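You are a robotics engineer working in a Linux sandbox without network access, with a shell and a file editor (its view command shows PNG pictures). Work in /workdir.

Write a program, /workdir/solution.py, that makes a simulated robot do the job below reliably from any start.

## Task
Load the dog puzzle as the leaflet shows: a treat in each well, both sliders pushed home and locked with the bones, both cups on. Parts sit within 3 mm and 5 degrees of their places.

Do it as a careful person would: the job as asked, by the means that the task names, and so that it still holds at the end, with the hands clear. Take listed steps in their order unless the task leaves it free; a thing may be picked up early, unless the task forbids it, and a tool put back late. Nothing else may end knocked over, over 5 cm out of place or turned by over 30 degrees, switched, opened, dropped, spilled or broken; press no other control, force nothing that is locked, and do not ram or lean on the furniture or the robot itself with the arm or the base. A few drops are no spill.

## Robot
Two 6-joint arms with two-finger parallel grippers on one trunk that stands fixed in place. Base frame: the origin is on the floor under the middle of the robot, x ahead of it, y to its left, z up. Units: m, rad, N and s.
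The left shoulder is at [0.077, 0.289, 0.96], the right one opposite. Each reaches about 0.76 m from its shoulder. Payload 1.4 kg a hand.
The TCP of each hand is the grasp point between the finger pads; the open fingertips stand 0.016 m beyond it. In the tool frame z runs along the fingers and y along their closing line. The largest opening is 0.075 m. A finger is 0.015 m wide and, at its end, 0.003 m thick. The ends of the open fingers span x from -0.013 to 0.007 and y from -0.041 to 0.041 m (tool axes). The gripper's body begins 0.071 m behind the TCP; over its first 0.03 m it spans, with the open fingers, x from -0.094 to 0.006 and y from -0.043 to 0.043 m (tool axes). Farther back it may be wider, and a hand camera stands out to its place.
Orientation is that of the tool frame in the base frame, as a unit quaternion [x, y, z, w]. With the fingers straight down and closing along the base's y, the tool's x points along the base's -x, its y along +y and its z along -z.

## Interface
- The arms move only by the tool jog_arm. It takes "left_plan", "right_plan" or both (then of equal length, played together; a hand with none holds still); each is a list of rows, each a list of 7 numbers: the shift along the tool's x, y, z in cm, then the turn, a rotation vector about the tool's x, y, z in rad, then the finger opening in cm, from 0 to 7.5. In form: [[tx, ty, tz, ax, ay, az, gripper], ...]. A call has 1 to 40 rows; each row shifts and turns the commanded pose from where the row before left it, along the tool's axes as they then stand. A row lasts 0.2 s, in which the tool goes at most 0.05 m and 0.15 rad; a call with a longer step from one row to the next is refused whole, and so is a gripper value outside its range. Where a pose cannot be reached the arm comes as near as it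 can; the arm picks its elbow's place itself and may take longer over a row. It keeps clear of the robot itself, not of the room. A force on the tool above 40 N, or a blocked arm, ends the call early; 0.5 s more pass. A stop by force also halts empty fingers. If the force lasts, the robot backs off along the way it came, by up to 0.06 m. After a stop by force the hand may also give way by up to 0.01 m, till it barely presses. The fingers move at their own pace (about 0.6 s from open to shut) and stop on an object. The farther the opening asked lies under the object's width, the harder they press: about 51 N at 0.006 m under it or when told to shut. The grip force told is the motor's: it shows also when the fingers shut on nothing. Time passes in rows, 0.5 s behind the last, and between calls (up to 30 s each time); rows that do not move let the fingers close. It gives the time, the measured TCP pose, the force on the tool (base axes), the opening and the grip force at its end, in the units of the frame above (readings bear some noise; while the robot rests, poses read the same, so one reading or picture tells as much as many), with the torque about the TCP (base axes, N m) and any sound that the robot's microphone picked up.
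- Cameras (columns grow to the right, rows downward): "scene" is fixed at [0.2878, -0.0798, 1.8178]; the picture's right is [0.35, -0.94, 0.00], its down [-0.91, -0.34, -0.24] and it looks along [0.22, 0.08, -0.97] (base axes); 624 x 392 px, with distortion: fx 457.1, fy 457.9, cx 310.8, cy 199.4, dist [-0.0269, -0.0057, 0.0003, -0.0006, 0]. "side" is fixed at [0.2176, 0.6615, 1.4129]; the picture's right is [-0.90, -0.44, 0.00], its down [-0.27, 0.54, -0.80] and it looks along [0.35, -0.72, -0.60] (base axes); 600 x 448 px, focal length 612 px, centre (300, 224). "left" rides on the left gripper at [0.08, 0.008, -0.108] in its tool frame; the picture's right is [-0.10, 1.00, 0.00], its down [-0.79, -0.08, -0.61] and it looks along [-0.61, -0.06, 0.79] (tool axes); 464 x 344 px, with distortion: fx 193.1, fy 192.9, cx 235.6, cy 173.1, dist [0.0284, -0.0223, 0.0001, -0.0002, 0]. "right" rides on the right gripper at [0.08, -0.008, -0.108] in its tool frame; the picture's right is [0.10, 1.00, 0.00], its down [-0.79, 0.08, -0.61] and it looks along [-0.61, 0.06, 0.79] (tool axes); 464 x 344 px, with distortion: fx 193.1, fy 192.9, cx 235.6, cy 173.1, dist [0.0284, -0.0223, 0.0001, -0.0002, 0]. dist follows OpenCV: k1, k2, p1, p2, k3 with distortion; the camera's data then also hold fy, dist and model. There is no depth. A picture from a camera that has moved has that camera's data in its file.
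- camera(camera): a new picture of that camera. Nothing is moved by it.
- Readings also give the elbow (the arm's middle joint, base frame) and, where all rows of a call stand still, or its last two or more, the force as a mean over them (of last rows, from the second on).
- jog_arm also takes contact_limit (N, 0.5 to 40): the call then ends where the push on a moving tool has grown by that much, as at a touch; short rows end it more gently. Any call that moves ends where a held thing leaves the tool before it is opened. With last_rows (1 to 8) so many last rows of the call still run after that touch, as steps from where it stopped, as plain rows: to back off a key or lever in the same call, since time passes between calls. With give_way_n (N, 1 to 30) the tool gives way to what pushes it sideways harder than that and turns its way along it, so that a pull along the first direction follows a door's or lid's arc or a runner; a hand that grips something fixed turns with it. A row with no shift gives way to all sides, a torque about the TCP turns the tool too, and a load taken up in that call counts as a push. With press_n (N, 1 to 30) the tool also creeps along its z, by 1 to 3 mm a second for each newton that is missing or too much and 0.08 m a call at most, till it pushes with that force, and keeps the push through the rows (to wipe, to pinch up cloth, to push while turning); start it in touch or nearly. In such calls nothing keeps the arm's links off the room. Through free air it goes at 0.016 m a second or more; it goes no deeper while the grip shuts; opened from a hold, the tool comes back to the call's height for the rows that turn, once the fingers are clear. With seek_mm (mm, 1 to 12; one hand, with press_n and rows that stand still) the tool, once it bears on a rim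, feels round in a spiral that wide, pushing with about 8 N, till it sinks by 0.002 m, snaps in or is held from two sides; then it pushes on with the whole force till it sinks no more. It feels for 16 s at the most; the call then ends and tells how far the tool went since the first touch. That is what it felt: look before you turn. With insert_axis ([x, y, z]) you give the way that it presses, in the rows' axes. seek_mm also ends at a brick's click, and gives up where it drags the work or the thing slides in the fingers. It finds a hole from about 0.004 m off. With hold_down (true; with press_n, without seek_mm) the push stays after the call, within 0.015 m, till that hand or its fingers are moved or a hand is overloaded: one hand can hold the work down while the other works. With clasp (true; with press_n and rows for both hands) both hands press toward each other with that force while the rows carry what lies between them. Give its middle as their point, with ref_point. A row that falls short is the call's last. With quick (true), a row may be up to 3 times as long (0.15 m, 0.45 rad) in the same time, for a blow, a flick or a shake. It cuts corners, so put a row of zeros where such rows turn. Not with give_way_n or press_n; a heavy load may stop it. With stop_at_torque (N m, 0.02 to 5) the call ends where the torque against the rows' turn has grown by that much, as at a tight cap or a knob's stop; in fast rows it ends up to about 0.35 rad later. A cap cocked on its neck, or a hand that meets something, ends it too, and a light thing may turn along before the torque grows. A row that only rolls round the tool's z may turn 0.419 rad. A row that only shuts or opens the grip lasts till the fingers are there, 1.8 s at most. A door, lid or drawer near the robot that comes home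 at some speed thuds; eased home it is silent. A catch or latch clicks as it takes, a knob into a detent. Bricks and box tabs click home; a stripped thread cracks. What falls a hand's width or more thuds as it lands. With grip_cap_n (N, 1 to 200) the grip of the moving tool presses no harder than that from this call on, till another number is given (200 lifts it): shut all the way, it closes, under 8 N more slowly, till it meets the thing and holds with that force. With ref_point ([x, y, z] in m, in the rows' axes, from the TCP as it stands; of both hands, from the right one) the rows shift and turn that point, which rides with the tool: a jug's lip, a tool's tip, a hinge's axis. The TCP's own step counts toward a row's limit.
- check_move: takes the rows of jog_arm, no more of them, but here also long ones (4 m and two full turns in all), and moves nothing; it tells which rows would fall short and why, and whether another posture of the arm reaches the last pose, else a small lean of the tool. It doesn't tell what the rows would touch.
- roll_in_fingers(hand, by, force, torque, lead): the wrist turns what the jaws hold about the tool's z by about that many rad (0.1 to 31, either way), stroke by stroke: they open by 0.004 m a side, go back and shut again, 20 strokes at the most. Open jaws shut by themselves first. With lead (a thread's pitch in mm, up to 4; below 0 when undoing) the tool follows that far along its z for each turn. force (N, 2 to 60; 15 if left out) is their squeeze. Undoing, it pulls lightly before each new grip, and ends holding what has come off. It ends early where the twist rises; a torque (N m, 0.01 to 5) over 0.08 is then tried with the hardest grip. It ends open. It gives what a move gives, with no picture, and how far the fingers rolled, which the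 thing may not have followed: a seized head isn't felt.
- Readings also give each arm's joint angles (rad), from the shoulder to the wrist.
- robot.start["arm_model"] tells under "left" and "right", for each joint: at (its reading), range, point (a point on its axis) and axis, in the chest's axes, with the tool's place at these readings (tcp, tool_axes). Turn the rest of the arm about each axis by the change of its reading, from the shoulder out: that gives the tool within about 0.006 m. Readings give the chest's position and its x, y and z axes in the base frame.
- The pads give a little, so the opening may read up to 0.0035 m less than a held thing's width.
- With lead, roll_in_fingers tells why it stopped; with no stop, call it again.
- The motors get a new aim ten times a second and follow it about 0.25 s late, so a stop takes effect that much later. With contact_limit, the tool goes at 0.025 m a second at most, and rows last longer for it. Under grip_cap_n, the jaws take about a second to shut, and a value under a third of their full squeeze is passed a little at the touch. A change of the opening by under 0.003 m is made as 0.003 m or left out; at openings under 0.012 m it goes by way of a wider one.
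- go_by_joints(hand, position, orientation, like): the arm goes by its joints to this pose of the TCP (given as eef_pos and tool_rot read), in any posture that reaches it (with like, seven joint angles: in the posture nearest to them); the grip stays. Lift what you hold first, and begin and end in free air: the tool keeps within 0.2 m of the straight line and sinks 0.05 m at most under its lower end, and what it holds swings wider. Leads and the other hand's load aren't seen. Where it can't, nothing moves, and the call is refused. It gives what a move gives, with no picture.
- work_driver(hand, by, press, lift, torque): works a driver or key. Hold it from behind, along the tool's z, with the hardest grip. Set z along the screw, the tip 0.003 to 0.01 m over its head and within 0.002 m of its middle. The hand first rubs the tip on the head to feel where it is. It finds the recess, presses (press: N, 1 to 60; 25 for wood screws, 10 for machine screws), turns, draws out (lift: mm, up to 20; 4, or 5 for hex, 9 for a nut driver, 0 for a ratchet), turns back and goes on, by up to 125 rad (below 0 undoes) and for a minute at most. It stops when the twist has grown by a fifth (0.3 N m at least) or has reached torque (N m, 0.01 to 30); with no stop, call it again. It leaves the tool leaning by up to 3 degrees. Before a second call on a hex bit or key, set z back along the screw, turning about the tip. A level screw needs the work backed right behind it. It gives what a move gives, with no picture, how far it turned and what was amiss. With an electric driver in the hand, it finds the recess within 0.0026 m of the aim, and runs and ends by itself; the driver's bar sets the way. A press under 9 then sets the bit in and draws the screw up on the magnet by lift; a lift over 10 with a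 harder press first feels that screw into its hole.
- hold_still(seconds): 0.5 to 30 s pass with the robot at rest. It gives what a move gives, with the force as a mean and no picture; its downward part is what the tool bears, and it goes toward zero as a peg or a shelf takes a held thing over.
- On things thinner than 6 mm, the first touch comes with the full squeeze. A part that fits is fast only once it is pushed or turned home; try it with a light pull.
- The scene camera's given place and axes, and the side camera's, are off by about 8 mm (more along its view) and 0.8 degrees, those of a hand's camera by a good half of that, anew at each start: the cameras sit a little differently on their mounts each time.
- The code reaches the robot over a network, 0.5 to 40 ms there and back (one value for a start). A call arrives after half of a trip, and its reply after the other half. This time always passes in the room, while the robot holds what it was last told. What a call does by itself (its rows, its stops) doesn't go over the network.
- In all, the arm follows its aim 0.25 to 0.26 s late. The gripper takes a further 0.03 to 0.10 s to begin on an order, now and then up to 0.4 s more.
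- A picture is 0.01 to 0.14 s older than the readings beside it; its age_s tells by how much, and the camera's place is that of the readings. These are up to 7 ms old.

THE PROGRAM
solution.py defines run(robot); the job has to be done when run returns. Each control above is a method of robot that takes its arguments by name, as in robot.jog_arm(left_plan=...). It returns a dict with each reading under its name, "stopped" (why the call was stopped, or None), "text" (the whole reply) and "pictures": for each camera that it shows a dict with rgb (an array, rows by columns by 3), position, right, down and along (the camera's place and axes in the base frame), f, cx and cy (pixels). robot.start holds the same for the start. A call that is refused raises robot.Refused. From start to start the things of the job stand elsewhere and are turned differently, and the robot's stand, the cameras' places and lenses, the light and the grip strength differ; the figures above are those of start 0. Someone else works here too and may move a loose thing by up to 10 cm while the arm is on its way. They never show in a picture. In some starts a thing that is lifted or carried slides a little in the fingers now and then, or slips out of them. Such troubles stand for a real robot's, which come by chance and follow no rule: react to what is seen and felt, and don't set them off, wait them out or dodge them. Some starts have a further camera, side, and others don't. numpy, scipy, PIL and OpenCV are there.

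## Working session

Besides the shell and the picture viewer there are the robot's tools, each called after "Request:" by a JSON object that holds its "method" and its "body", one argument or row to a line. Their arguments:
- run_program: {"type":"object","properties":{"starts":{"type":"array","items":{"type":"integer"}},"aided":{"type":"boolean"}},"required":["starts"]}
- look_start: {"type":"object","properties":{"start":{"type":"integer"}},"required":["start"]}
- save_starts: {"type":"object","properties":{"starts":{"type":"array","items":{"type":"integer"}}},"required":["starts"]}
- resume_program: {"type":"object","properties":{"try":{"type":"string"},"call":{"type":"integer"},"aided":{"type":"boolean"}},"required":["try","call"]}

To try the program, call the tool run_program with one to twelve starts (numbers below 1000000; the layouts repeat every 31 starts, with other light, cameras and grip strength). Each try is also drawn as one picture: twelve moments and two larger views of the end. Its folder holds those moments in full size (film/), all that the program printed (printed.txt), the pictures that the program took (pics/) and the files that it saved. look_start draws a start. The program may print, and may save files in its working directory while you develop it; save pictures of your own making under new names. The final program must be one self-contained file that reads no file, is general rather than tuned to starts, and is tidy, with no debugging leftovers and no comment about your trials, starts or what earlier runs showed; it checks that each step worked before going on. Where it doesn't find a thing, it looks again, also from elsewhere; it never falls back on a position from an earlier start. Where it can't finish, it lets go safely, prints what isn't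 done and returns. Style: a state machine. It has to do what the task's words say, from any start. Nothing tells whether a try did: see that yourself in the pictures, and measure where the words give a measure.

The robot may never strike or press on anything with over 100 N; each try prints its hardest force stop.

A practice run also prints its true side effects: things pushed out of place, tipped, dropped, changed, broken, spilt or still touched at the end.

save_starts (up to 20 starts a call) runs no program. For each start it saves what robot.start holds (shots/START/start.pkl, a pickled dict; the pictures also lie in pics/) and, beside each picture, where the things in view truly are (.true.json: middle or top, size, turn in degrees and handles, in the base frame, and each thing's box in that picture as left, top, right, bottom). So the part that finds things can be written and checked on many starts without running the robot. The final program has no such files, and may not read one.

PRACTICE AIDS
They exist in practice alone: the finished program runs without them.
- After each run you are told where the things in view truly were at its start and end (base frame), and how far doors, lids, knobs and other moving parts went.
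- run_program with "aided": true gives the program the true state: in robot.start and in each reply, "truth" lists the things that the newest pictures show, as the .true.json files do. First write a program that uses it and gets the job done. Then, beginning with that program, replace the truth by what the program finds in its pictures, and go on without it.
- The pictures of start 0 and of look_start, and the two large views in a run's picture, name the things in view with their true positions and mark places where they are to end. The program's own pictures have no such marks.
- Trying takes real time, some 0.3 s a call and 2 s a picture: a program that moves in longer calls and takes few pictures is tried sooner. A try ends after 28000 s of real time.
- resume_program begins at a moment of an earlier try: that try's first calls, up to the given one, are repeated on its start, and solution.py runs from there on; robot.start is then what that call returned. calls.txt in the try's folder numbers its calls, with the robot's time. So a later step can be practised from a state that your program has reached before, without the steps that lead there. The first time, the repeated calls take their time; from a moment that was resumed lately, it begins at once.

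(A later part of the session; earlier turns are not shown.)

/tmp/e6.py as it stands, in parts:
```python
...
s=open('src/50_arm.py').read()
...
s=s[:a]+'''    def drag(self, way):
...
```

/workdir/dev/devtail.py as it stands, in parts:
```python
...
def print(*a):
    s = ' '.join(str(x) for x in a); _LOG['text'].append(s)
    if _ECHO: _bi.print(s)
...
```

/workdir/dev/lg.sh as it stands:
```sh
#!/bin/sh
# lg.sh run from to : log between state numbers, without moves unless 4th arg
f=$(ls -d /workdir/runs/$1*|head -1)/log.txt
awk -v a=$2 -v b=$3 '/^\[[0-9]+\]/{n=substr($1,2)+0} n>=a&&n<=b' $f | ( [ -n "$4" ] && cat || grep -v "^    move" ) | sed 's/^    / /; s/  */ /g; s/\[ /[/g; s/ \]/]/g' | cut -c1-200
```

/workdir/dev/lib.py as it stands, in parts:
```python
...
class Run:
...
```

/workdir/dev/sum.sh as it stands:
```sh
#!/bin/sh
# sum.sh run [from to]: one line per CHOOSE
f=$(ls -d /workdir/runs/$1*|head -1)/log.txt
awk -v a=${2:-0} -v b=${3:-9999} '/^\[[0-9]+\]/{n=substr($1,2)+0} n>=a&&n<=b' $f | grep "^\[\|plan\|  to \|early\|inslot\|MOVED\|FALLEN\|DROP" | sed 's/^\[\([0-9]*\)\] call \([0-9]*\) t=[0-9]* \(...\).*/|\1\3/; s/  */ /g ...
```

Request:
{"method": "run_program", "body": {
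  "starts": [136,137,138,139,140,141,142,143,144,145],
  "aided": true
}}

```text
start 136: the program ran to its end; ended at 929 s after 453 calls; force stops 0; side effects: none; picture: runs/025_start136/film.png
truly, at the start (base frame, m): dog puzzle board middle [0.49, 0.185, 0.757], turned -90.0 degrees; liver treat middle [0.431, -0.052, 0.75], turned -90.0 degrees; liver treat middle [0.431, -0.104, 0.75], turned -90.0 degrees; liver treat middle [0.431, -0.156, 0.75], turned -90.0 degrees; liver treat middle [0.405, -0.224, 0.75], turned 44.0 degrees; puzzle slider middle [0.48, -0.036, 0.757], turned 95.0 degrees; puzzle cup middle [0.562, -0.067, 0.766], turned -2.0 degrees; locking bone middle [0.521, -0.131, 0.765], turned -130.0 degrees; puzzle slider middle [0.499, -0.198, 0.757], turned -90.0 degrees; puzzle cup middle [0.647, -0.153, 0.762], turned -37.0 degrees; locking bone middle [0.583, -0.195, 0.765], turned 96.0 degrees; puzzle parts tray middle [0.505, -0.13, 0.746], turned -90.0 degrees
truly, at the end (base frame, m): dog puzzle board middle [0.49, 0.185, 0.757], turned -90.0 degrees; liver treat middle [0.537, 0.297, 0.755], turned -73.0 degrees; liver treat middle [0.442, 0.273, 0.766], turned -50.0 degrees; liver treat middle [0.443, 0.098, 0.766], turned -71.0 degrees; puzzle slider middle [0.537, 0.072, 0.777], turned 90.0 degrees; puzzle cup middle [0.441, 0.098, 0.79], turned 30.0 degrees; locking bone middle [0.536, 0.258, 0.77], turned -90.0 degrees; puzzle slider middle [0.537, 0.298, 0.777], turned 90.0 degrees; puzzle cup middle [0.443, 0.272, 0.79], turned 29.0 degrees; locking bone middle [0.536, 0.111, 0.77], turned 90.0 degrees; small yellow t-shirt middle [0.562, 0.541, 0.774], its own corners (two of the hem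, then the upper outer ends) [[0.562, 0.472, 0.742], [0.562, 0.529, 0.741], [0.656, 0.57, 0.741], [0.48, 0.482, 0.745]], the middle of its top edge [0.567, 0.632, 0.741], 21% lying open; puzzle parts tray middle [0.505, -0.13, 0.746], turned -90.0 degrees
grasp ended early: the cup is not between the fingers
The puzzle is loaded.
END truth OK t1 t0 t2 t1 s1/0 s1/0 b1/0 b1/0 c1/0 c1/0
END cpu 81s clock 928.5 calls 453 pics 133

start 137: the program ran to its end; ended at 830 s after 420 calls; force stops 0; side effects: none; picture: runs/025_start137/film.png
truly, at the start (base frame, m): dog puzzle board middle [0.48, 0.185, 0.757], turned -82.0 degrees; liver treat middle [0.413, -0.047, 0.75], turned 179.0 degrees; liver treat middle [0.431, -0.104, 0.75], turned -90.0 degrees; liver treat middle [0.431, -0.156, 0.75], turned -90.0 degrees; liver treat middle [0.416, -0.21, 0.75], turned -62.0 degrees; puzzle slider middle [0.499, -0.062, 0.757], turned -90.0 degrees; puzzle cup middle [0.571, -0.07, 0.766], turned -90.0 degrees; locking bone middle [0.487, -0.13, 0.765], turned -90.0 degrees; puzzle slider middle [0.499, -0.198, 0.757], turned -90.0 degrees; puzzle cup middle [0.571, -0.19, 0.766], turned -90.0 degrees; locking bone middle [0.671, -0.185, 0.761], turned 23.0 degrees; puzzle parts tray middle [0.505, -0.13, 0.746], turned -90.0 degrees
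truly, at the end (base frame, m): dog puzzle board middle [0.48, 0.185, 0.757], turned -82.0 degrees; liver treat middle [0.509, 0.302, 0.755], turned 177.0 degrees; liver treat middle [0.42, 0.264, 0.766], turned -43.0 degrees; liver treat middle [0.446, 0.093, 0.766], turned -62.0 degrees; liver treat middle [0.542, 0.081, 0.755], turned 16.0 degrees; puzzle slider middle [0.542, 0.08, 0.777], turned -82.0 degrees; puzzle cup middle [0.42, 0.266, 0.79], turned -42.0 degrees; locking bone middle [0.515, 0.264, 0.77], turned -81.0 degrees; puzzle slider middle [0.51, 0.304, 0.777], turned 98.0 degrees; puzzle cup middle [0.445, 0.092, 0.79], turned -52.0 degrees; locking bone middle [0.536, 0.12, 0.77], turned 99.0 degrees; small yellow t-shirt middle [0.562, 0.541, 0.774], its own corners (two of the hem, then the upper outer ends) [[0.562, 0.472, 0.742], [0.562, 0.529, 0.741], [0.656, 0.57, 0.741], [0.48, 0.482, 0.745]], the middle of its top edge [0.567, 0.632, 0.741], 21% lying open; puzzle parts tray middle [0.505, -0.13, 0.746], turned -90.0 degrees
The puzzle is loaded.
END truth OK t1 t1 t2 t1 s1/0 s1/0 b0/1 b1/1 c1/0 c1/0
END cpu 62s clock 830.0 calls 420 pics 124

start 138: the program ran to its end; ended at 1524 s after 525 calls; force stops 0; side effects: none; picture: runs/025_start138/film.png
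truly, at the start (base frame, m): dog puzzle board middle [0.54, 0.135, 0.757], turned -90.0 degrees; liver treat middle [0.456, -0.115, 0.75], turned 76.0 degrees; liver treat middle [0.481, -0.154, 0.75], turned -90.0 degrees; liver treat middle [0.481, -0.206, 0.75], turned -90.0 degrees; liver treat middle [0.398, -0.185, 0.746], turned -49.0 degrees; puzzle slider middle [0.549, -0.112, 0.757], turned -90.0 degrees; puzzle cup middle [0.621, -0.12, 0.766], turned -90.0 degrees; locking bone middle [0.537, -0.18, 0.765], turned -90.0 degrees; puzzle slider middle [0.549, -0.248, 0.757], turned -90.0 degrees; puzzle cup middle [0.621, -0.24, 0.766], turned -90.0 degrees; locking bone middle [0.726, -0.245, 0.761], turned 75.0 degrees; puzzle parts tray middle [0.555, -0.18, 0.746], turned -90.0 degrees
truly, at the end (base frame, m): dog puzzle board middle [0.54, 0.135, 0.757], turned -90.0 degrees; liver treat middle [0.585, 0.247, 0.755], turned 146.0 degrees; liver treat middle [0.493, 0.047, 0.766], turned -71.0 degrees; liver treat middle [0.493, 0.222, 0.766], turned -40.0 degrees; liver treat middle [0.585, 0.024, 0.755], turned 1.0 degrees; puzzle slider middle [0.585, 0.022, 0.777], turned -90.0 degrees; puzzle cup middle [0.621, -0.12, 0.766], turned -90.0 degrees; locking bone middle [0.586, 0.209, 0.77], turned 91.0 degrees; puzzle slider middle [0.587, 0.248, 0.777], turned 90.0 degrees; puzzle cup middle [0.621, -0.24, 0.766], turned -90.0 degrees; locking bone middle [0.814, -0.224, 0.751], turned 100.0 degrees; small yellow t-shirt middle [0.612, 0.491, 0.774], its own corners (two of the hem, then the upper outer ends) [[0.612, 0.422, 0.742], [0.612, 0.479, 0.741], [0.706, 0.52, 0.741], [0.53, 0.432, 0.745]], the middle of its top edge [0.617,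 0.582, 0.741], 21% lying open; puzzle parts tray middle [0.555, -0.18, 0.746], turned -90.0 degrees
grasp ended early: the place is out of reach
Not done: right bone, left cup, right cup
END truth BAD t1 t1 t1 t1 s1/0 s1/0 b0/1 b147/1!z0t0 c366/0!z-24t0 c211/0!z-24t0
END cpu 358s clock 1524.3 calls 525 pics 163

start 139: the program ran to its end; ended at 917 s after 470 calls; force stops 0; side effects: none; picture: runs/025_start139/film.png
truly, at the start (base frame, m): dog puzzle board middle [0.47, 0.083, 0.757], turned -174.0 degrees; liver treat middle [0.447, -0.145, 0.75], turned -45.0 degrees; liver treat middle [0.431, -0.204, 0.75], turned -90.0 degrees; liver treat middle [0.431, -0.256, 0.75], turned -90.0 degrees; liver treat middle [0.329, -0.211, 0.746], turned 98.0 degrees; puzzle slider middle [0.505, -0.155, 0.757], turned 85.0 degrees; puzzle cup middle [0.582, -0.159, 0.766], turned 7.0 degrees; locking bone middle [0.487, -0.23, 0.765], turned -90.0 degrees; puzzle slider middle [0.499, -0.298, 0.757], turned -90.0 degrees; puzzle cup middle [0.571, -0.29, 0.766], turned -90.0 degrees; locking bone middle [0.638, -0.224, 0.761], turned -97.0 degrees; puzzle parts tray middle [0.505, -0.23, 0.746], turned -90.0 degrees
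truly, at the end (base frame, m): dog puzzle board middle [0.47, 0.083, 0.757], turned -174.0 degrees; liver treat middle [0.363, 0.026, 0.755], turned 72.0 degrees; liver treat middle [0.377, 0.122, 0.766], turned 136.0 degrees; liver treat middle [0.587, 0.048, 0.755], turned -13.0 degrees; liver treat middle [0.551, 0.141, 0.766], turned 135.0 degrees; puzzle slider middle [0.587, 0.048, 0.777], turned -174.0 degrees; puzzle cup middle [0.552, 0.141, 0.79], turned -116.0 degrees; locking bone middle [0.401, 0.03, 0.77], turned 6.0 degrees; puzzle slider middle [0.362, 0.027, 0.777], turned 6.0 degrees; puzzle cup middle [0.378, 0.123, 0.79], turned 27.0 degrees; locking bone middle [0.547, 0.046, 0.77], turned 5.0 degrees; small yellow t-shirt middle [0.562, 0.441, 0.774], its own corners (two of the hem, then the upper outer ends) [[0.562, 0.372, 0.742], [0.562, 0.429, 0.741], [0.656, 0.47, 0.741], [0.48, 0.382, 0.745]], the middle of its top edge [0.567, 0.532, 0.741], 21% lying open; puzzle parts tray middle [0.505, -0.23, 0.746], turned -90.0 degrees
insert ended early: the slot is not under the cup
The puzzle is loaded.
END truth OK t1 t1 t2 t1 s1/0 s2/0 b1/-1 b1/0 c1/0 c1/0
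END cpu 58s clock 916.6 calls 470 pics 130

start 140: the program ran to its end; ended at 841 s after 430 calls; force stops 0; side effects: none; picture: runs/025_start140/film.png
truly, at the start (base frame, m): dog puzzle board middle [0.49, 0.235, 0.757], turned -90.0 degrees; liver treat middle [0.414, -0.017, 0.75], turned -1.0 degrees; liver treat middle [0.431, -0.054, 0.75], turned -90.0 degrees; liver treat middle [0.405, -0.107, 0.75], turned -88.0 degrees; liver treat middle [0.309, -0.166, 0.746], turned 124.0 degrees; puzzle slider middle [0.474, 0.012, 0.757], turned -151.0 degrees; puzzle cup middle [0.571, -0.02, 0.766], turned -90.0 degrees; locking bone middle [0.492, -0.067, 0.765], turned 38.0 degrees; puzzle slider middle [0.499, -0.148, 0.757], turned -90.0 degrees; puzzle cup middle [0.577, -0.119, 0.766], turned -35.0 degrees; locking bone middle [0.678, -0.136, 0.761], turned 40.0 degrees; puzzle parts tray middle [0.505, -0.08, 0.746], turned -90.0 degrees
truly, at the end (base frame, m): dog puzzle board middle [0.49, 0.235, 0.757], turned -90.0 degrees; liver treat middle [0.442, 0.146, 0.766], turned -1.0 degrees; liver treat middle [0.441, 0.323, 0.766], turned -69.0 degrees; liver treat middle [0.536, 0.123, 0.755], turned -109.0 degrees; liver treat middle [0.537, 0.348, 0.755], turned -155.0 degrees; puzzle slider middle [0.537, 0.348, 0.777], turned -90.0 degrees; puzzle cup middle [0.443, 0.322, 0.79], turned -59.0 degrees; locking bone middle [0.535, 0.162, 0.77], turned 88.0 degrees; puzzle slider middle [0.537, 0.122, 0.777], turned 90.0 degrees; puzzle cup middle [0.441, 0.146, 0.79], turned 25.0 degrees; locking bone middle [0.536, 0.308, 0.77], turned 90.0 degrees; small yellow t-shirt middle [0.562, 0.591, 0.774], its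 own corners (two of the hem, then the upper outer ends) [[0.562, 0.522, 0.742], [0.562, 0.579, 0.741], [0.656, 0.62, 0.741], [0.48, 0.532, 0.745]], the middle of its top edge [0.567, 0.682, 0.741], 21% lying open
The puzzle is loaded.
END truth OK t1 t1 t1 t0 s1/0 s1/0 b1/0 b1/-2 c1/0 c1/0
END cpu 62s clock 840.7 calls 430 pics 128

start 141: the program ran to its end; ended at 778 s after 402 calls; force stops 0; side effects: none; picture: runs/025_start141/film.png
truly, at the start (base frame, m): dog puzzle board middle [0.474, 0.285, 0.757], turned 123.0 degrees; liver treat middle [0.423, 0.033, 0.75], turned -89.0 degrees; liver treat middle [0.431, -0.004, 0.75], turned -90.0 degrees; liver treat middle [0.448, -0.047, 0.75], turned 9.0 degrees; liver treat middle [0.325, -0.065, 0.746], turned -132.0 degrees; puzzle slider middle [0.499, 0.047, 0.757], turned 82.0 degrees; puzzle cup middle [0.571, 0.03, 0.766], turned -90.0 degrees; locking bone middle [0.487, -0.03, 0.765], turned -90.0 degrees; puzzle slider middle [0.499, -0.098, 0.757], turned -90.0 degrees; puzzle cup middle [0.579, -0.115, 0.766], turned -117.0 degrees; locking bone middle [0.67, -0.059, 0.761], turned -120.0 degrees; puzzle parts tray middle [0.505, -0.03, 0.746], turned -90.0 degrees
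truly, at the end (base frame, m): dog puzzle board middle [0.474, 0.285, 0.757], turned 123.0 degrees; liver treat middle [0.467, 0.385, 0.766], turned -16.0 degrees; liver treat middle [0.374, 0.354, 0.755], turned -38.0 degrees; liver treat middle [0.563, 0.236, 0.766], turned -9.0 degrees; liver treat middle [0.497, 0.167, 0.755], turned -130.0 degrees; puzzle slider middle [0.375, 0.356, 0.777], turned 123.0 degrees; puzzle cup middle [0.468, 0.385, 0.79], turned -47.0 degrees; locking bone middle [0.395, 0.322, 0.77], turned -57.0 degrees; puzzle slider middle [0.496, 0.165, 0.777], turned -57.0 degrees; puzzle cup middle [0.562, 0.239, 0.79], turned -44.0 degrees; locking bone middle [0.475, 0.198, 0.77], turned -57.0 degrees; small yellow t-shirt middle [0.562, 0.641, 0.774], its own corners (two of the hem, then the upper outer ends) [[0.562, 0.572, 0.742], [0.562, 0.629, 0.741], [0.656, 0.67, 0.741], [0.48, 0.582, 0.745]], the middle of its top edge [0.567, 0.732, 0.741], 21% lying open
grasp ended early: the treat is not between the fingers
The puzzle is loaded.
END truth OK t0 t0 t1 t2 s1/0 s2/0 b1/0 b1/0 c1/0 c1/0
END cpu 65s clock 778.4 calls 402 pics 120

start 142: the program ran to its end; ended at 815 s after 421 calls; force stops 0; side effects: none; picture: runs/025_start142/film.png
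truly, at the start (base frame, m): dog puzzle board middle [0.484, 0.289, 0.757], turned -96.0 degrees; liver treat middle [0.406, 0.039, 0.75], turned -84.0 degrees; liver treat middle [0.431, -0.004, 0.75], turned -90.0 degrees; liver treat middle [0.413, -0.065, 0.75], turned 154.0 degrees; liver treat middle [0.336, -0.083, 0.746], turned -164.0 degrees; puzzle slider middle [0.499, 0.038, 0.757], turned -90.0 degrees; puzzle cup middle [0.669, -0.093, 0.762], turned -123.0 degrees; locking bone middle [0.487, -0.03, 0.765], turned -90.0 degrees; puzzle slider middle [0.499, -0.098, 0.757], turned -90.0 degrees; puzzle cup middle [0.571, -0.09, 0.766], turned -90.0 degrees; locking bone middle [0.635, 0.008, 0.761], turned -44.0 degrees; puzzle parts tray middle [0.505, -0.03, 0.746], turned -90.0 degrees
truly, at the end (base frame, m): dog puzzle board middle [0.484, 0.289, 0.757], turned -96.0 degrees; liver treat middle [0.541, 0.396, 0.755], turned -79.0 degrees; liver treat middle [0.446, 0.382, 0.766], turned -47.0 degrees; liver treat middle [0.52, 0.173, 0.755], turned 148.0 degrees; liver treat middle [0.428, 0.206, 0.766], turned -143.0 degrees; puzzle slider middle [0.519, 0.172, 0.777], turned -96.0 degrees; puzzle cup middle [0.427, 0.206, 0.79], turned -57.0 degrees; locking bone middle [0.538, 0.358, 0.77], turned -96.0 degrees; puzzle slider middle [0.542, 0.397, 0.777], turned 84.0 degrees; puzzle cup middle [0.447, 0.381, 0.79], turned 4.0 degrees; locking bone middle [0.523, 0.211, 0.77], turned -94.0 degrees; small yellow t-shirt middle [0.562, 0.641, 0.774], its own corners (two of the hem, then the upper outer ends) [[0.562, 0.572, 0.742], [0.562, 0.629, 0.741], [0.656, 0.67, 0.741], [0.48, 0.582, 0.745]], the middle of its top edge [0.567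, 0.732, 0.741], 21% lying open
grasp ended early: the treat is not between the fingers
The puzzle is loaded.
END truth OK t1 t2 t1 t1 s1/0 s1/0 b1/0 b1/2 c2/0 c1/0
END cpu 65s clock 814.6 calls 421 pics 129

start 143: the program ran to its end; ended at 880 s after 428 calls; force stops 0; side effects: none; picture: runs/025_start143/film.png
truly, at the start (base frame, m): dog puzzle board middle [0.49, 0.185, 0.757], turned -90.0 degrees; liver treat middle [0.431, -0.052, 0.75], turned -90.0 degrees; liver treat middle [0.431, -0.104, 0.75], turned -90.0 degrees; liver treat middle [0.524, -0.134, 0.75], turned -6.0 degrees; liver treat middle [0.34, -0.178, 0.746], turned -174.0 degrees; puzzle slider middle [0.499, -0.062, 0.757], turned -90.0 degrees; puzzle cup middle [0.583, -0.061, 0.766], turned -10.0 degrees; locking bone middle [0.487, -0.13, 0.765], turned -90.0 degrees; puzzle slider middle [0.499, -0.198, 0.757], turned -90.0 degrees; puzzle cup middle [0.571, -0.19, 0.766], turned -90.0 degrees; locking bone middle [0.67, -0.195, 0.761], turned 52.0 degrees; puzzle parts tray middle [0.505, -0.13, 0.746], turned -90.0 degrees
truly, at the end (base frame, m): dog puzzle board middle [0.49, 0.185, 0.757], turned -90.0 degrees; liver treat middle [0.536, 0.298, 0.755], turned -50.0 degrees; liver treat middle [0.443, 0.097, 0.766], turned -70.0 degrees; liver treat middle [0.538, 0.072, 0.755], turned 64.0 degrees; liver treat middle [0.442, 0.273, 0.766], turned -94.0 degrees; puzzle slider middle [0.538, 0.073, 0.777], turned -90.0 degrees; puzzle cup middle [0.443, 0.272, 0.79], turned 40.0 degrees; locking bone middle [0.536, 0.259, 0.77], turned 91.0 degrees; puzzle slider middle [0.536, 0.299, 0.777], turned 90.0 degrees; puzzle cup middle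 [0.443, 0.098, 0.79], turned -51.0 degrees; locking bone middle [0.537, 0.112, 0.77], turned -90.0 degrees; small yellow t-shirt middle [0.562, 0.541, 0.774], its own corners (two of the hem, then the upper outer ends) [[0.562, 0.472, 0.742], [0.562, 0.529, 0.741], [0.656, 0.57, 0.741], [0.48, 0.482, 0.745]], the middle of its top edge [0.567, 0.632, 0.741], 21% lying open; puzzle parts tray middle [0.505, -0.13, 0.746], turned -90.0 degrees
insert ended early: something is under the hand
The puzzle is loaded.
END truth OK t1 t1 t0 t2 s1/0 s2/0 b0/1 b1/0 c1/0 c2/0
END cpu 65s clock 879.6 calls 428 pics 122

start 144: the program ran to its end; ended at 1116 s after 540 calls; force stops 2, the hardest at 40 N; side effects: none; picture: runs/025_start144/film.png
truly, at the start (base frame, m): dog puzzle board middle [0.484, 0.184, 0.757], turned -77.0 degrees; liver treat middle [0.481, -0.052, 0.75], turned -90.0 degrees; liver treat middle [0.481, -0.104, 0.75], turned -90.0 degrees; liver treat middle [0.481, -0.156, 0.75], turned -90.0 degrees; liver treat middle [0.484, -0.235, 0.75], turned 175.0 degrees; puzzle slider middle [0.55, -0.041, 0.757], turned -120.0 degrees; puzzle cup middle [0.621, -0.07, 0.766], turned -90.0 degrees; locking bone middle [0.537, -0.13, 0.765], turned -90.0 degrees; puzzle slider middle [0.549, -0.198, 0.757], turned -90.0 degrees; puzzle cup middle [0.724, -0.202, 0.762], turned 94.0 degrees; locking bone middle [0.61, -0.13, 0.765], turned -90.0 degrees; puzzle parts tray middle [0.555, -0.13, 0.746], turned -90.0 degrees
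truly, at the end (base frame, m): dog puzzle board middle [0.484, 0.184, 0.757], turned -77.0 degrees; liver treat middle [0.417, 0.259, 0.766], turned -57.0 degrees; liver treat middle [0.505, 0.303, 0.755], turned -17.0 degrees; liver treat middle [0.459, 0.087, 0.766], turned -47.0 degrees; puzzle slider middle [0.555, 0.085, 0.777], turned -77.0 degrees; puzzle cup middle [0.458, 0.089, 0.79], turned -56.0 degrees; locking bone middle [0.512, 0.266, 0.77], turned 103.0 degrees; puzzle slider middle [0.504, 0.305, 0.777], turned 103.0 degrees; puzzle cup middle [0.418, 0.259, 0.79], turned 176.0 degrees; locking bone middle [0.546, 0.123, 0.77], turned 103.0 degrees; small yellow t-shirt middle [0.612, 0.541, 0.774], its own corners (two of the hem, then the upper outer ends) [[0.612, 0.472, 0.742], [0.612, 0.529, 0.741], [0.706, 0.57, 0.741], [0.53, 0.482, 0.745]], the middle of its top edge [0.617, 0.632, 0.741], 21% lying open; puzzle parts tray middle [0.555, -0.13, 0.746], turned -90.0 degrees
between the fingers
carry ended early: stopped in row 3 (right hand): the force on the tool passed its limit at 40 N (the readings are from after the stop); the commanded pose is now the measured one
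carry ended early: stopped in row 2 (right hand): the force on the tool passed its limit at 40 N (the readings are from after the stop); the commanded pose is now the measured one
The puzzle is loaded.
END truth OK t0 t1 t2 t1 s1/0 s1/0 b0/0 b1/0 c1/0 c2/0
END cpu 88s clock 1116.0 calls 540 pics 154

start 145: the program ran to its end; ended at 879 s after 461 calls; force stops 0; side effects: none; picture: runs/025_start145/film.png
truly, at the start (base frame, m): dog puzzle board middle [0.45, 0.235, 0.757], turned -107.0 degrees; liver treat middle [0.41, -0.006, 0.75], turned 48.0 degrees; liver treat middle [0.431, -0.054, 0.75], turned -90.0 degrees; liver treat middle [0.431, -0.106, 0.75], turned -90.0 degrees; liver treat middle [0.339, -0.121, 0.746], turned -157.0 degrees; puzzle slider middle [0.489, 0.005, 0.757], turned 151.0 degrees; puzzle cup middle [0.585, -0.012, 0.766], turned 13.0 degrees; locking bone middle [0.487, -0.08, 0.765], turned -90.0 degrees; puzzle slider middle [0.499, -0.148, 0.757], turned -90.0 degrees; puzzle cup middle [0.569, -0.121, 0.766], turned -179.0 degrees; locking bone middle [0.667, -0.109, 0.761], turned -64.0 degrees; puzzle parts tray middle [0.505, -0.08, 0.746], turned -90.0 degrees
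truly, at the end (base frame, m): dog puzzle board middle [0.45, 0.235, 0.757], turned -107.0 degrees; liver treat middle [0.462, 0.113, 0.755], turned 22.0 degrees; liver treat middle [0.431, 0.333, 0.766], turned -47.0 degrees; liver treat middle [0.527, 0.328, 0.755], turned -48.0 degrees; liver treat middle [0.379, 0.166, 0.766], turned 135.0 degrees; puzzle slider middle [0.527, 0.329, 0.777], turned -107.0 degrees; puzzle cup middle [0.431, 0.333, 0.79], turned 46.0 degrees; locking bone middle [0.473, 0.151, 0.77], turned -107.0 degrees; puzzle slider middle [0.461, 0.113, 0.777], turned 73.0 degrees; puzzle cup middle [0.379, 0.166, 0.79], turned -115.0 degrees; locking bone middle [0.515, 0.291, 0.77], turned 73.0 degrees; small yellow t-shirt middle [0.562, 0.591, 0.774], its own corners (two of the hem, then the upper outer ends) [[0.562, 0.522, 0.742], [0.562, 0.579, 0.741], [0.656, 0.62, 0.741], [0.48, 0.532, 0.745]], the middle of its top edge [0.567, 0.682, 0.741], 21% lying open
The puzzle is loaded.
END truth OK t2 t1 t1 t1 s0/0 s1/0 b1/0 b1/0 c1/0 c1/0
END cpu 78s clock 879.0 calls 461 pics 137
```

```bash
cd /workdir; cd dev; sh sum.sh 025_start138 | tail -22; python3 - <<'E'
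from lib import *
np.set_printoptions(precision=0, suppress=True)
R=Run('025_start138'); last=None
for i,(n,k,o) in enumerate(R.calls):
    for t in o.get('truth') or []:
        if 'bone' in t['name'] and t['centre'][0]>.63:
            c=np.array(t['centre'])
            if last is None or norm(c-last[1])>0.0015: print(last and last[0], i,[s[1] for s in R.L['states'] if s[0]<=i][-1],c*1000,t['yaw'],t['tilt'])
            last=(i,c)
E
```

```text
26CHO|27INS m0.73 [0 0 0 0 1.5 0 ] True
28CHO 7.9 R treat [456. -117.9] t0 y0 w 23 |29APP 7.4 R treat [455.9 -117.3] t-0 y0 w 23 |30GRA LIF CAR to [400 -60] SET REL
35CHO 4.1 L treat [399.7 -60.8 740 ] t21 y-50 w 23 |36APP 3.5 L treat [398.6 -60 740 ] t21 y-50 w 23 |37GRA LIF CAR to L treat in channel well|40INS REL
42CHO|43INS m0.65 [0 0 0 0.8 2.2 0 ] True|44CEN|45INS m0.84 [0 0 0 -0.2 -1.2 0 ] True
46CHO 8.7 L treat [398.2 -186.3 740 ] t35 y-70 w 23 |47APP 8.1 L treat [397.1 -185. 740 ] t35 y-70 w 23 |48GRA LIF CAR to R treat in channel well|51INS REL
53CHO|54INS m0.53 [0 0 0 1.2 3.1 0 ] True|55CEN|56INS m0.64 [0 0 0 -0.8 -1.4 0 ] True
57CHO 5.9 R slider [548.3 -252.3] t7 y-31 w 17 |58APP 5.4 R slider [547.3 -252.] t7 y-31 w 17 |59GRA LIF CAR to [320 -60] SET REL
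64CHO 2.7 L slider [318.5 -63.1 740 ] t21 y-80 w 17 |65APP 2.1 L slider [319.3 -64.3 740 ] t21 y-80 w 17 |66GRA LIF CAR to L slider|69INS REL
71CHO|72INS m0.77 [0 0 0.6 58.4 -0.3 0 ] True|73PUS|74INS m0.77 [0 0 0.3 0.2 -0.2 0 ] True
75CHO 8.2 R slider [549.2 -115.4] t14 y30 w 17 |76APP 7.5 R slider [549.2 -115.1] t14 y29 w 17 |77GRA LIF CAR to [360 0] SET REL
82CHO 4.3 L slider [357.8 -1.1 740 ] t28 y-30 w 17 |83APP 3.8 L slider [359.8 -0.1 740 ] t28 y-30 w 17 |84GRA LIF CAR to R slider|87INS REL
89CHO|90INS m0.70 [0 0 0 -57.5 0.2 0 ] True|91PUS|92INS m0.73 [0 0 -1.9 0.3 -1.7 0 ] True
93CHO 8.0 R bone [535.9 -182.9] t7 y-0 w 45 |94APP 7.3 R bone [536.1 -183.] t7 y-1 w 45 |95GRA LIF CAR to [320 -60] SET REL
100CHO 4.4 L bone [319.4 -60.4 740 ] t21 y-100 w 45 |101APP 3.9 L bone [319. -61.9 740 ] t21 y-100 w 45 |102GRA LIF CAR to L bone|105INS REL
107CHO|108INS m0.70 [0 0 0.5 -0.4 -1.4 0 ] True
109CHO 18.3 R bone [720.8 -251.2 740 ] t54 y-20 w 45 |110APP 17.4 R bone [719.9 -248.6 739.9] t48 y-16 w 45 |111GRAgrasp: the place is out of reach|112REC|113SUR
114CHO|115SEA
116CHO 20.0 R bone [723.3 -248.7 740 ] t48 y4 w 47 |117APP|118SUR
119CHO|120SEA FALLEN 0 [812. -229.7 740 ] y10 m0.59
121CHO|122SEA|123SUR
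124CHO|125SEA|126FIN

None 0 survey [ 726. -245.  761.] 75.0 0
370 371 approach [ 814. -224.  751.] 100.0 87
```

```bash
cd /workdir/dev; grep -n -B22 -A14 "carry ended early" ../runs/025_start144/log.txt | cut -c1-170
```

```text
649-    move l to [272.  435.2 955.5] err [-0.4 -0.   1.7] 0.63deg F [1.4, 0.6, -0.1] op 75.1
650-    move r to [ 586.2 -132.7  831.7] err [ 2.9 -0.2  2.7] 0.46deg F [-0.9, -1.4, -0.5] op 75.1
651-    pic 392 no board
652-    track bone [ 592.  -132.8] ok 146 m0.78 n2 [5.1 1.6 0. ] tilt 0.0
653-    track cup [605.4 -73. ] ok 152 m0.66 n1 [4.8 2.2 0.1] tilt 0.0
654-    plan 8.2 right bone [ 597.1 -131.1  744. ] tilt 21 yaw -1 w 45 
655-[132] call 393 t=832 GRASP
656-    grip 61.0 -> 61.2 F 0.0
657-    move r to [ 591.4 -131.   791.9] err [-1.5  1.  -8.4] 0.99deg F [0.4, -0.4, 0.1] op 61.2
658-    pic 395 no board
659-    track bone [ 597.1 -131.1] ok 145 m0.45 n12 [-0.2 -2.4 -0.9] tilt 0.0
660-    move r to [ 591.1 -133.5  790.9] err [-0.6  1.1 -3.2] 0.34deg F [-1.4, -0.8, -0.8] op 61.2
661-    move r to [ 591.5 -134.1  791.9] err [ 0.7 -0.1 -1.8] 0.33deg F [0.8, 0.3, 0.3] op 61.2
662-    pic 398 no board
663-    track bone [ 596.9 -133.6] ok 151 m0.51 n1 [-0.6 -1.2 -0.1] tilt 0.0
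664-    grip 0.0 -> 43.2 F 34.8
665-[133] call 401 t=842 LIFT
666-    move r to [ 593.2 -133.5  855.7] err [-11.7  -5.  -15.5] 3.46deg F [-19.4, -6.8, -5.0] op 43.2
667-    pic 402 no board
668-    held 142 m0.67 n1 [ 0.2 -0.4  0.5  0.7 -0.6  0.7]
669-[134] call 403 t=845 CARRY
670-  !! stopped stopped in row 3 (right hand): the force on the tool passed its limit at 40 N (the readings are from after the stop); the commanded pose is now the measu
671:carry ended early: stopped in row 3 (right hand): the force on the tool passed its limit at 40 N (the readings are from after the stop); the commanded pose is now the
672-[135] call 404 t=847 RECOVER
673-[136] call 404 t=847 LIFT
674-    move r to [ 558.4 -145.   857.6] err [3.9 0.9 9.1] 2.06deg F [4.5, 1.4, 0.5] op 43.2
675-    pic 406 no board
676-    held 138 m0.62 n1 [-0.   0.2  0.  -0.  -0.  -0.1]
677-[137] call 407 t=850 CARRY
678-    move r to [339.5  -2.7 853.5] err [-0.6 -0.5 -0. ] 0.43deg F [0.4, 0.1, -0.4] op 43.2
679-    pic 408 board 355 0.75 jump 0.32deg 1.2mm
680-    held 132 m0.59 n1 [-0.1  0.8 -0.3 -0.3 -0.1 -0.2]
681-    track treat [271.2   9.6] NO 32 m0.04 n12 [0. 0. 0.] tilt 0.0
682-    to [340.   0. 740.]
683-[138] call 409 t=858 SET_DOWN
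684-    move r to [339.4  -3.  796.1] err [-1.5  0.9  1.4] 0.64deg F [0.8, 0.4, -0.2] op 43.2
685-    move r to [339.4  -3.  785.1] err [-0.8  0.4  2.3] 0.21deg F [-1.0, -0.5, 3.1] op 43.2
--
801-    move r to [ 702.6 -201.5  851.1] err [-0.3  0.2  4.8] 0.46deg F [-2.5, 0.8, 0.0] op 75.1
802-    pic 479 no board
803-    track cup [ 711.2 -200. ] ok 128 m0.60 n6 [ -2.  -11.2  -0.1] tilt 0.0
804-    plan 9.2 right cup [ 709.2 -211.2  739.9] tilt 42 yaw 10 w 18 
805-[163] call 480 t=996 GRASP
806-    grip 34.4 -> 33.9 F 0.1
807-    move r to [ 701.1 -212.6  788.1] err [-2.   1.6 -0.9] 0.31deg F [-9.3, -1.6, 1.4] op 33.9
808-    pic 482 no board
809-    track cup [ 709.2 -211.2] ok 95 m0.40 n12 [ 4.8  0.9 -4. ] tilt 0.0
810-    move r to [ 705.9 -211.7  784.1] err [0.9 0.3 3.4] 0.28deg F [-0.6, 0.2, -0.6] op 33.9
811-    move r to [ 705.4 -211.9  783.1] err [ 1.1  0.1 -1.4] 0.34deg F [4.6, 0.8, 0.3] op 33.9
812-    move r to [ 705.1 -211.8  784.1] err [-0.2 -0.1 -3.4] 0.08deg F [0.2, -0.1, -0.2] op 33.9
813-    move r to [ 705.6 -211.7  785.1] err [-0.2 -0.1 -1.1] 0.12deg F [2.0, 0.1, 0.5] op 33.9
814-    pic 487 no board
815-    track cup [ 714.  -210.3] ok 95 m0.40 n12 [ 0.6 -0.   1.3] tilt 0.0
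816-    grip 0.0 -> 20.9 F 30.5
817-[164] call 490 t=1015 LIFT
818-    move r to [ 705.5 -212.4  877. ] err [-19.2  -2.1 -31.4] 4.97deg F [-25.2, -4.4, -5.0] op 20.9
819-    pic 491 no board
820-    held 139 m0.44 n14 [-0.1  0.3  0.1  0.1  0.   0.1]
821-[165] call 492 t=1018 CARRY
822-  !! stopped stopped in row 2 (right hand): the force on the tool passed its limit at 40 N (the readings are from after the stop); the commanded pose is now the measu
823:carry ended early: stopped in row 2 (right hand): the force on the tool passed its limit at 40 N (the readings are from after the stop); the commanded pose is now the
824-[166] call 493 t=1019 RECOVER
825-[167] call 493 t=1019 LIFT
826-    move r to [ 672.2 -217.6  881. ] err [ 2.1 -0.5 18. ] 2.36deg F [3.7, 1.9, -0.1] op 20.9
827-    pic 495 no board
828-    held 135 m0.48 n14 [ 0.  -0.2 -0.   0.  -0.1 -0.2]
829-[168] call 496 t=1023 CARRY
830-    move r to [334. -27. 874.] err [-2.8 -0.  -4.4] 0.89deg F [1.1, 0.7, -0.7] op 20.9
831-    pic 497 board 186 0.61 jump 0.83deg 4.2mm
832-    held 159 m0.58 n1 [-0.1  0.3  0.1 -0.3 -0.1  0.1]
833-    track treat [271.2   9.6] NO 38 m0.03 n12 [0. 0. 0.] tilt 0.0
834-    to [340. -20. 740.]
835-[169] call 498 t=1031 SET_DOWN
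836-    move r to [333.8 -27.2 795.1] err [ 0.7 -0.8  1.8] 0.61deg F [-1.0, -0.9, 1.0] op 20.9
837-    move r to [333.8 -27.2 784.1] err [ 0.7 -0.6  2.1] 0.33deg F [-0.8, -0.8, 1.0] op 20.9
```

```bash
cd /workdir/dev; sh lg.sh 025_start138 109 118 m | grep -v " NO " | cut -c1-190; python3 - <<'E'
from lib import *
np.set_printoptions(precision=3, suppress=True)
R=Run('025_start138')
for i in range(355,373):
    n,k,o=R.calls[i]
    print(i,n,o.get('clock'),o.get('right_eef_pos'),o.get('right_force'),o.get('right_joint angles'),o.get('sound') or o.get('sounds'),[(t['centre'],t['tilt']) for t in o.get('truth') or [] if 'bone' in t['name'] and t['centre'][0]>.63])
print(R.calls[370][2].keys())
E
```

```text
[109] call 343 t=749 CHOOSE
 plan 18.3 right bone [720.8 -251.2 740.] tilt 54 yaw -20 w 45 
[110] call 343 t=749 APPROACH
 move l to [282.7 440.2 956.5] err [-0.1 1.4 2.6] 0.38deg F [0.1, 0.6, 0.0] op 74.9
 move r to [712.2 -248.1 830.] err [0.5 0.2 -0.2] 0.21deg F [-2.8, -0.4, 0.4] op 74.9
 pic 346 no board
 track bone [720.8 -251.2] ok 143 m0.50 n3 [-0.9 2.6 -0.1] tilt 0.0
 plan 17.4 right bone [719.9 -248.6 739.9] tilt 48 yaw -16 w 45 
[111] call 347 t=764 GRASP
 grip 61.0 -> 60.8 F 0.0
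 move r to [711.5 -246.1 785.3] err [0.3 0.6 0.2] 0.33deg F [1.2, 0.0, 1.4] op 60.8
 pic 349 no board
 track bone [719.9 -248.6] ok 109 m0.39 n12 [5.5 0.2 -1.7] tilt 0.0
 move r to [717. -245.9 783.6] err [1.8 0. 1.3] 0.49deg F [-1.3, -0.4, 1.7] op 60.8
 move r to [716.1 -245.9 782.9] err [-0.7 -1.2 -5.] 0.39deg F [0.3, 0.4, -0.9] op 60.8
 move r to [716.9 -245.3 783.9] err [0.7 0.2 -0.9] 0.19deg F [2.1, 0.1, 0.8] op 60.8
 pic 353 no board
 track bone [725.4 -248.3] ok 146 m0.47 n12 [-0.5 -1.6 0.8] tilt 0.0
 move r to [716.6 -247.5 784.4] err [0.1 0.4 -2.7] 0.16deg F [0.2, -0.3, 0.2] op 60.8
 move r to [716.5 -247.7 785.4] err [-0.8 -0.9 -4.3] 0.28deg F [1.5, 0.1, 0.3] op 60.8
 move r to [717. -247.2 786.4] err [0.8 0.8 0.2] 0.16deg F [-3.3, 0.2, 0.4] op 60.8
 move r to [716.4 -247.7 785.4] err [-0.6 -1.2 -2.2] 0.39deg F [-1.3, -0.5, 0.2] op 60.8
 pic 358 no board
 track bone [725. -250.] ok 114 m0.51 n10 [-3.3 0.9 -2.3] tilt 5.1
grasp ended early: the place is out of reach
[112] call 359 t=785 RECOVER
 move r to [715.8 -248.9 822.7] err [0.8 0.1 -1.6] 0.09deg F [1.1, -0.3, -0.4] op 60.8
[113] call 360 t=788 SURVEY
 move r to [279.3 -434.4 957.6] err [1.7 -0.6 1.2] 0.59deg F [0.3, -0.3, -0.6] op 60.8
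 board [542.8 132.5] -90.6 tray [553. -183.2] b(721,-251)0.78 c(620,-242)0.61 c(622,-123)0.60
[114] call 362 t=796 CHOOSE
[115] call 362 t=796 SEARCH
 move r to [543.1 -239.1 874.1] err [0.3 -0. 0.4] 0.08deg F [-2.8, 0.4, -0.1] op 74.9
 pic 363 no board
 track cup [620. -241.6] ok 150 m0.76 n1 [-0.7 -2. 0.] tilt 0.0
 track cup [621.6 -123.2] ok 73 m0.82 n1 [-0.9 -0.2 0.] tilt 0.0
 track cup [619.3 -243.6] ok 149 m0.75 n1 [0. -0. -0.] tilt 0.0
 track cup [620.7 -123.4] ok 73 m0.82 n1 [-0. 0. 0.] tilt 0.0
 move r to [530.1 -185.9 874.1] err [0.4 -1.2 1.4] 0.10deg F [1.5, 0.3, 0.1] op 74.9
 pic 365 no board
 track cup [619.3 -243.6] ok 92 m0.59 n1 [-0.5 0.1 -0.] tilt 0.0
 track cup [620.7 -123.4] ok 175 m0.78 n1 [-0.7 -0.2 -0.] tilt 0.0
 track cup [618.8 -243.5] ok 92 m0.60 n1 [-0. -0. 0.] tilt 0.0
 track cup [620. -123.6] ok 175 m0.78 n1 [-0. -0. -0.] tilt 0.0
 move r to [530.1 -315.9 874.1] err [-0. 0.4 -2.] 0.48deg F [1.2, -0.3, 0.5] op 74.9
 pic 367 no board
 track cup [618.8 -243.5] ok 176 m0.74 n1 [0.4 0.2 0.] tilt 0.0
 track cup [619.2 -243.3] ok 177 m0.74 n1 [0. -0. -0.] tilt 0.0
 move r to [623.2 -138.3 877.6] err [0.7 -0.2 1.8] 0.24deg F [-2.7, -0.6, -0.3] op 74.9
 pic 370 no board
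 track bone [720.8 -251.2] ok 110 m0.64 n1 [2.5 2.5 0.] tilt 0.0
 track cup [619.2 -243.3] ok 93 m0.66 n1 [0.7 -0.1 -0.] tilt 0.0
 track cup [620. -123.6] ok 173 m0.76 n1 [0.6 0.5 0.] tilt 0.0
 track bone [723.3 -248.7] ok 110 m0.64 n1 [0. 0. -0.] tilt 0.0
 track cup [619.9 -243.4] ok 93 m0.66 n1 [-0. 0. -0.] tilt 0.0
 track cup [620.6 -123.1] ok 174 m0.76 n1 [-0. -0. -0.] tilt 0.0
[116] call 371 t=822 CHOOSE
 plan 20.0 right bone [723.3 -248.7 740.] tilt 48 yaw 4 w 47 
[117] call 371 t=822 APPROACH
 move r to [714.6 -249.3 829.4] err [0.7 2.3 2.1] 0.29deg F [-9.5, -1.0, -0.1] op 74.9
 pic 373 no board
[118] call 374 t=831 SURVEY
 move r to [278.8 -435.2 957.9] err [1.4 -0.2 1.1] 0.22deg F [0.2, -0.2, 0.0] op 74.9
 board [542.8 132.5] -90.6 tray [553. -183.2] c(620,-242)0.61 c(622,-123)0.59 b(796,-237)0.55
355 jog_arm 781.0 [0.7192, -0.2474, 0.785] [1.5, 0.1, 0.3] [0.131, 1.276, 0.0, 0.764, 0.291, 1.845, 0.244] None [([0.726, -0.245, 0.761], 0)]
356 jog_arm 783.2 [0.7213, -0.2434, 0.7913] [-3.3, 0.2, 0.4] [0.138, 1.279, 0.0, 0.737, 0.312, 1.847, 0.248] None [([0.726, -0.245, 0.761], 0)]
357 jog_arm 785.1 [0.7198, -0.2487, 0.7889] [-1.3, -0.5, 0.2] [0.131, 1.271, 0.0, 0.763, 0.295, 1.848, 0.239] None [([0.726, -0.245, 0.761], 0)]
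358 camera None None None None None [([0.726, -0.245, 0.761], 0)]
359 jog_arm 787.8 [0.7201, -0.2489, 0.8267] [1.1, -0.3, -0.4] [0.131, 1.222, 0.0, 0.709, 0.398, 1.848, 0.239] None [([0.726, -0.245, 0.761], 0)]
360 jog_arm 796.0 [0.2848, -0.4372, 0.9588] [0.3, -0.3, -0.6] [-0.546, -0.002, 0.0, 1.897, 1.096, 1.573, 0.0] None [([0.726, -0.245, 0.761], 0)]
361 camera None None None None None [([0.726, -0.245, 0.761], 0)]
362 jog_arm 805.6 [0.544, -0.2348, 0.877] [-2.8, 0.4, -0.1] [-0.007, 0.86, 0.0, 1.044, 1.208, 1.417, 1.693] None [([0.726, -0.245, 0.761], 0)]
363 camera None None None None None [([0.726, -0.245, 0.761], 0)]
364 jog_arm 808.6 [0.5309, -0.1818, 0.8788] [1.5, 0.3, 0.1] [0.106, 0.799, 0.0, 1.147, 1.147, 1.421, 1.806] None [([0.726, -0.245, 0.761], 0)]
365 camera None None None None None [([0.726, -0.245, 0.761], 0)]
366 jog_arm 812.0 [0.5322, -0.314, 0.8751] [1.2, -0.3, 0.5] [-0.176, 0.846, 0.0, 1.079, 1.215, 1.415, 1.525] None [([0.726, -0.245, 0.761], 0)]
367 camera None None None None None [([0.726, -0.245, 0.761], 0)]
368 jog_arm 820.2 [0.6262, -0.1376, 0.882] [-2.7, -0.6, -0.3] [0.284, 0.939, 0.0, 0.922, 0.658, 1.6, 0.049] None [([0.726, -0.245, 0.761], 0)]
369 hold_still 821.7 [0.6262, -0.1376, 0.882] [-2.4, -0.5, -0.6] [0.284, 0.939, 0.0, 0.922, 0.658, 1.6, 0.049] None [([0.726, -0.245, 0.761], 0)]
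370 camera None None None None None [([0.726, -0.245, 0.761], 0)]
371 jog_arm 829.6 [0.7185, -0.2446, 0.8359] [-9.5, -1.0, -0.1] [0.079, 1.134, 0.0, 0.857, 0.29, 1.538, -0.04] None [([0.814, -0.224, 0.751], 87)]
372 hold_still 831.1 [0.7188, -0.2452, 0.8364] [-2.6, -0.5, 0.9] [0.077, 1.134, 0.0, 0.855, 0.29, 1.536, -0.04] None [([0.814, -0.224, 0.751], 87)]
dict_keys(['stopped', 'taken', 'truth', 'pictures'])
```

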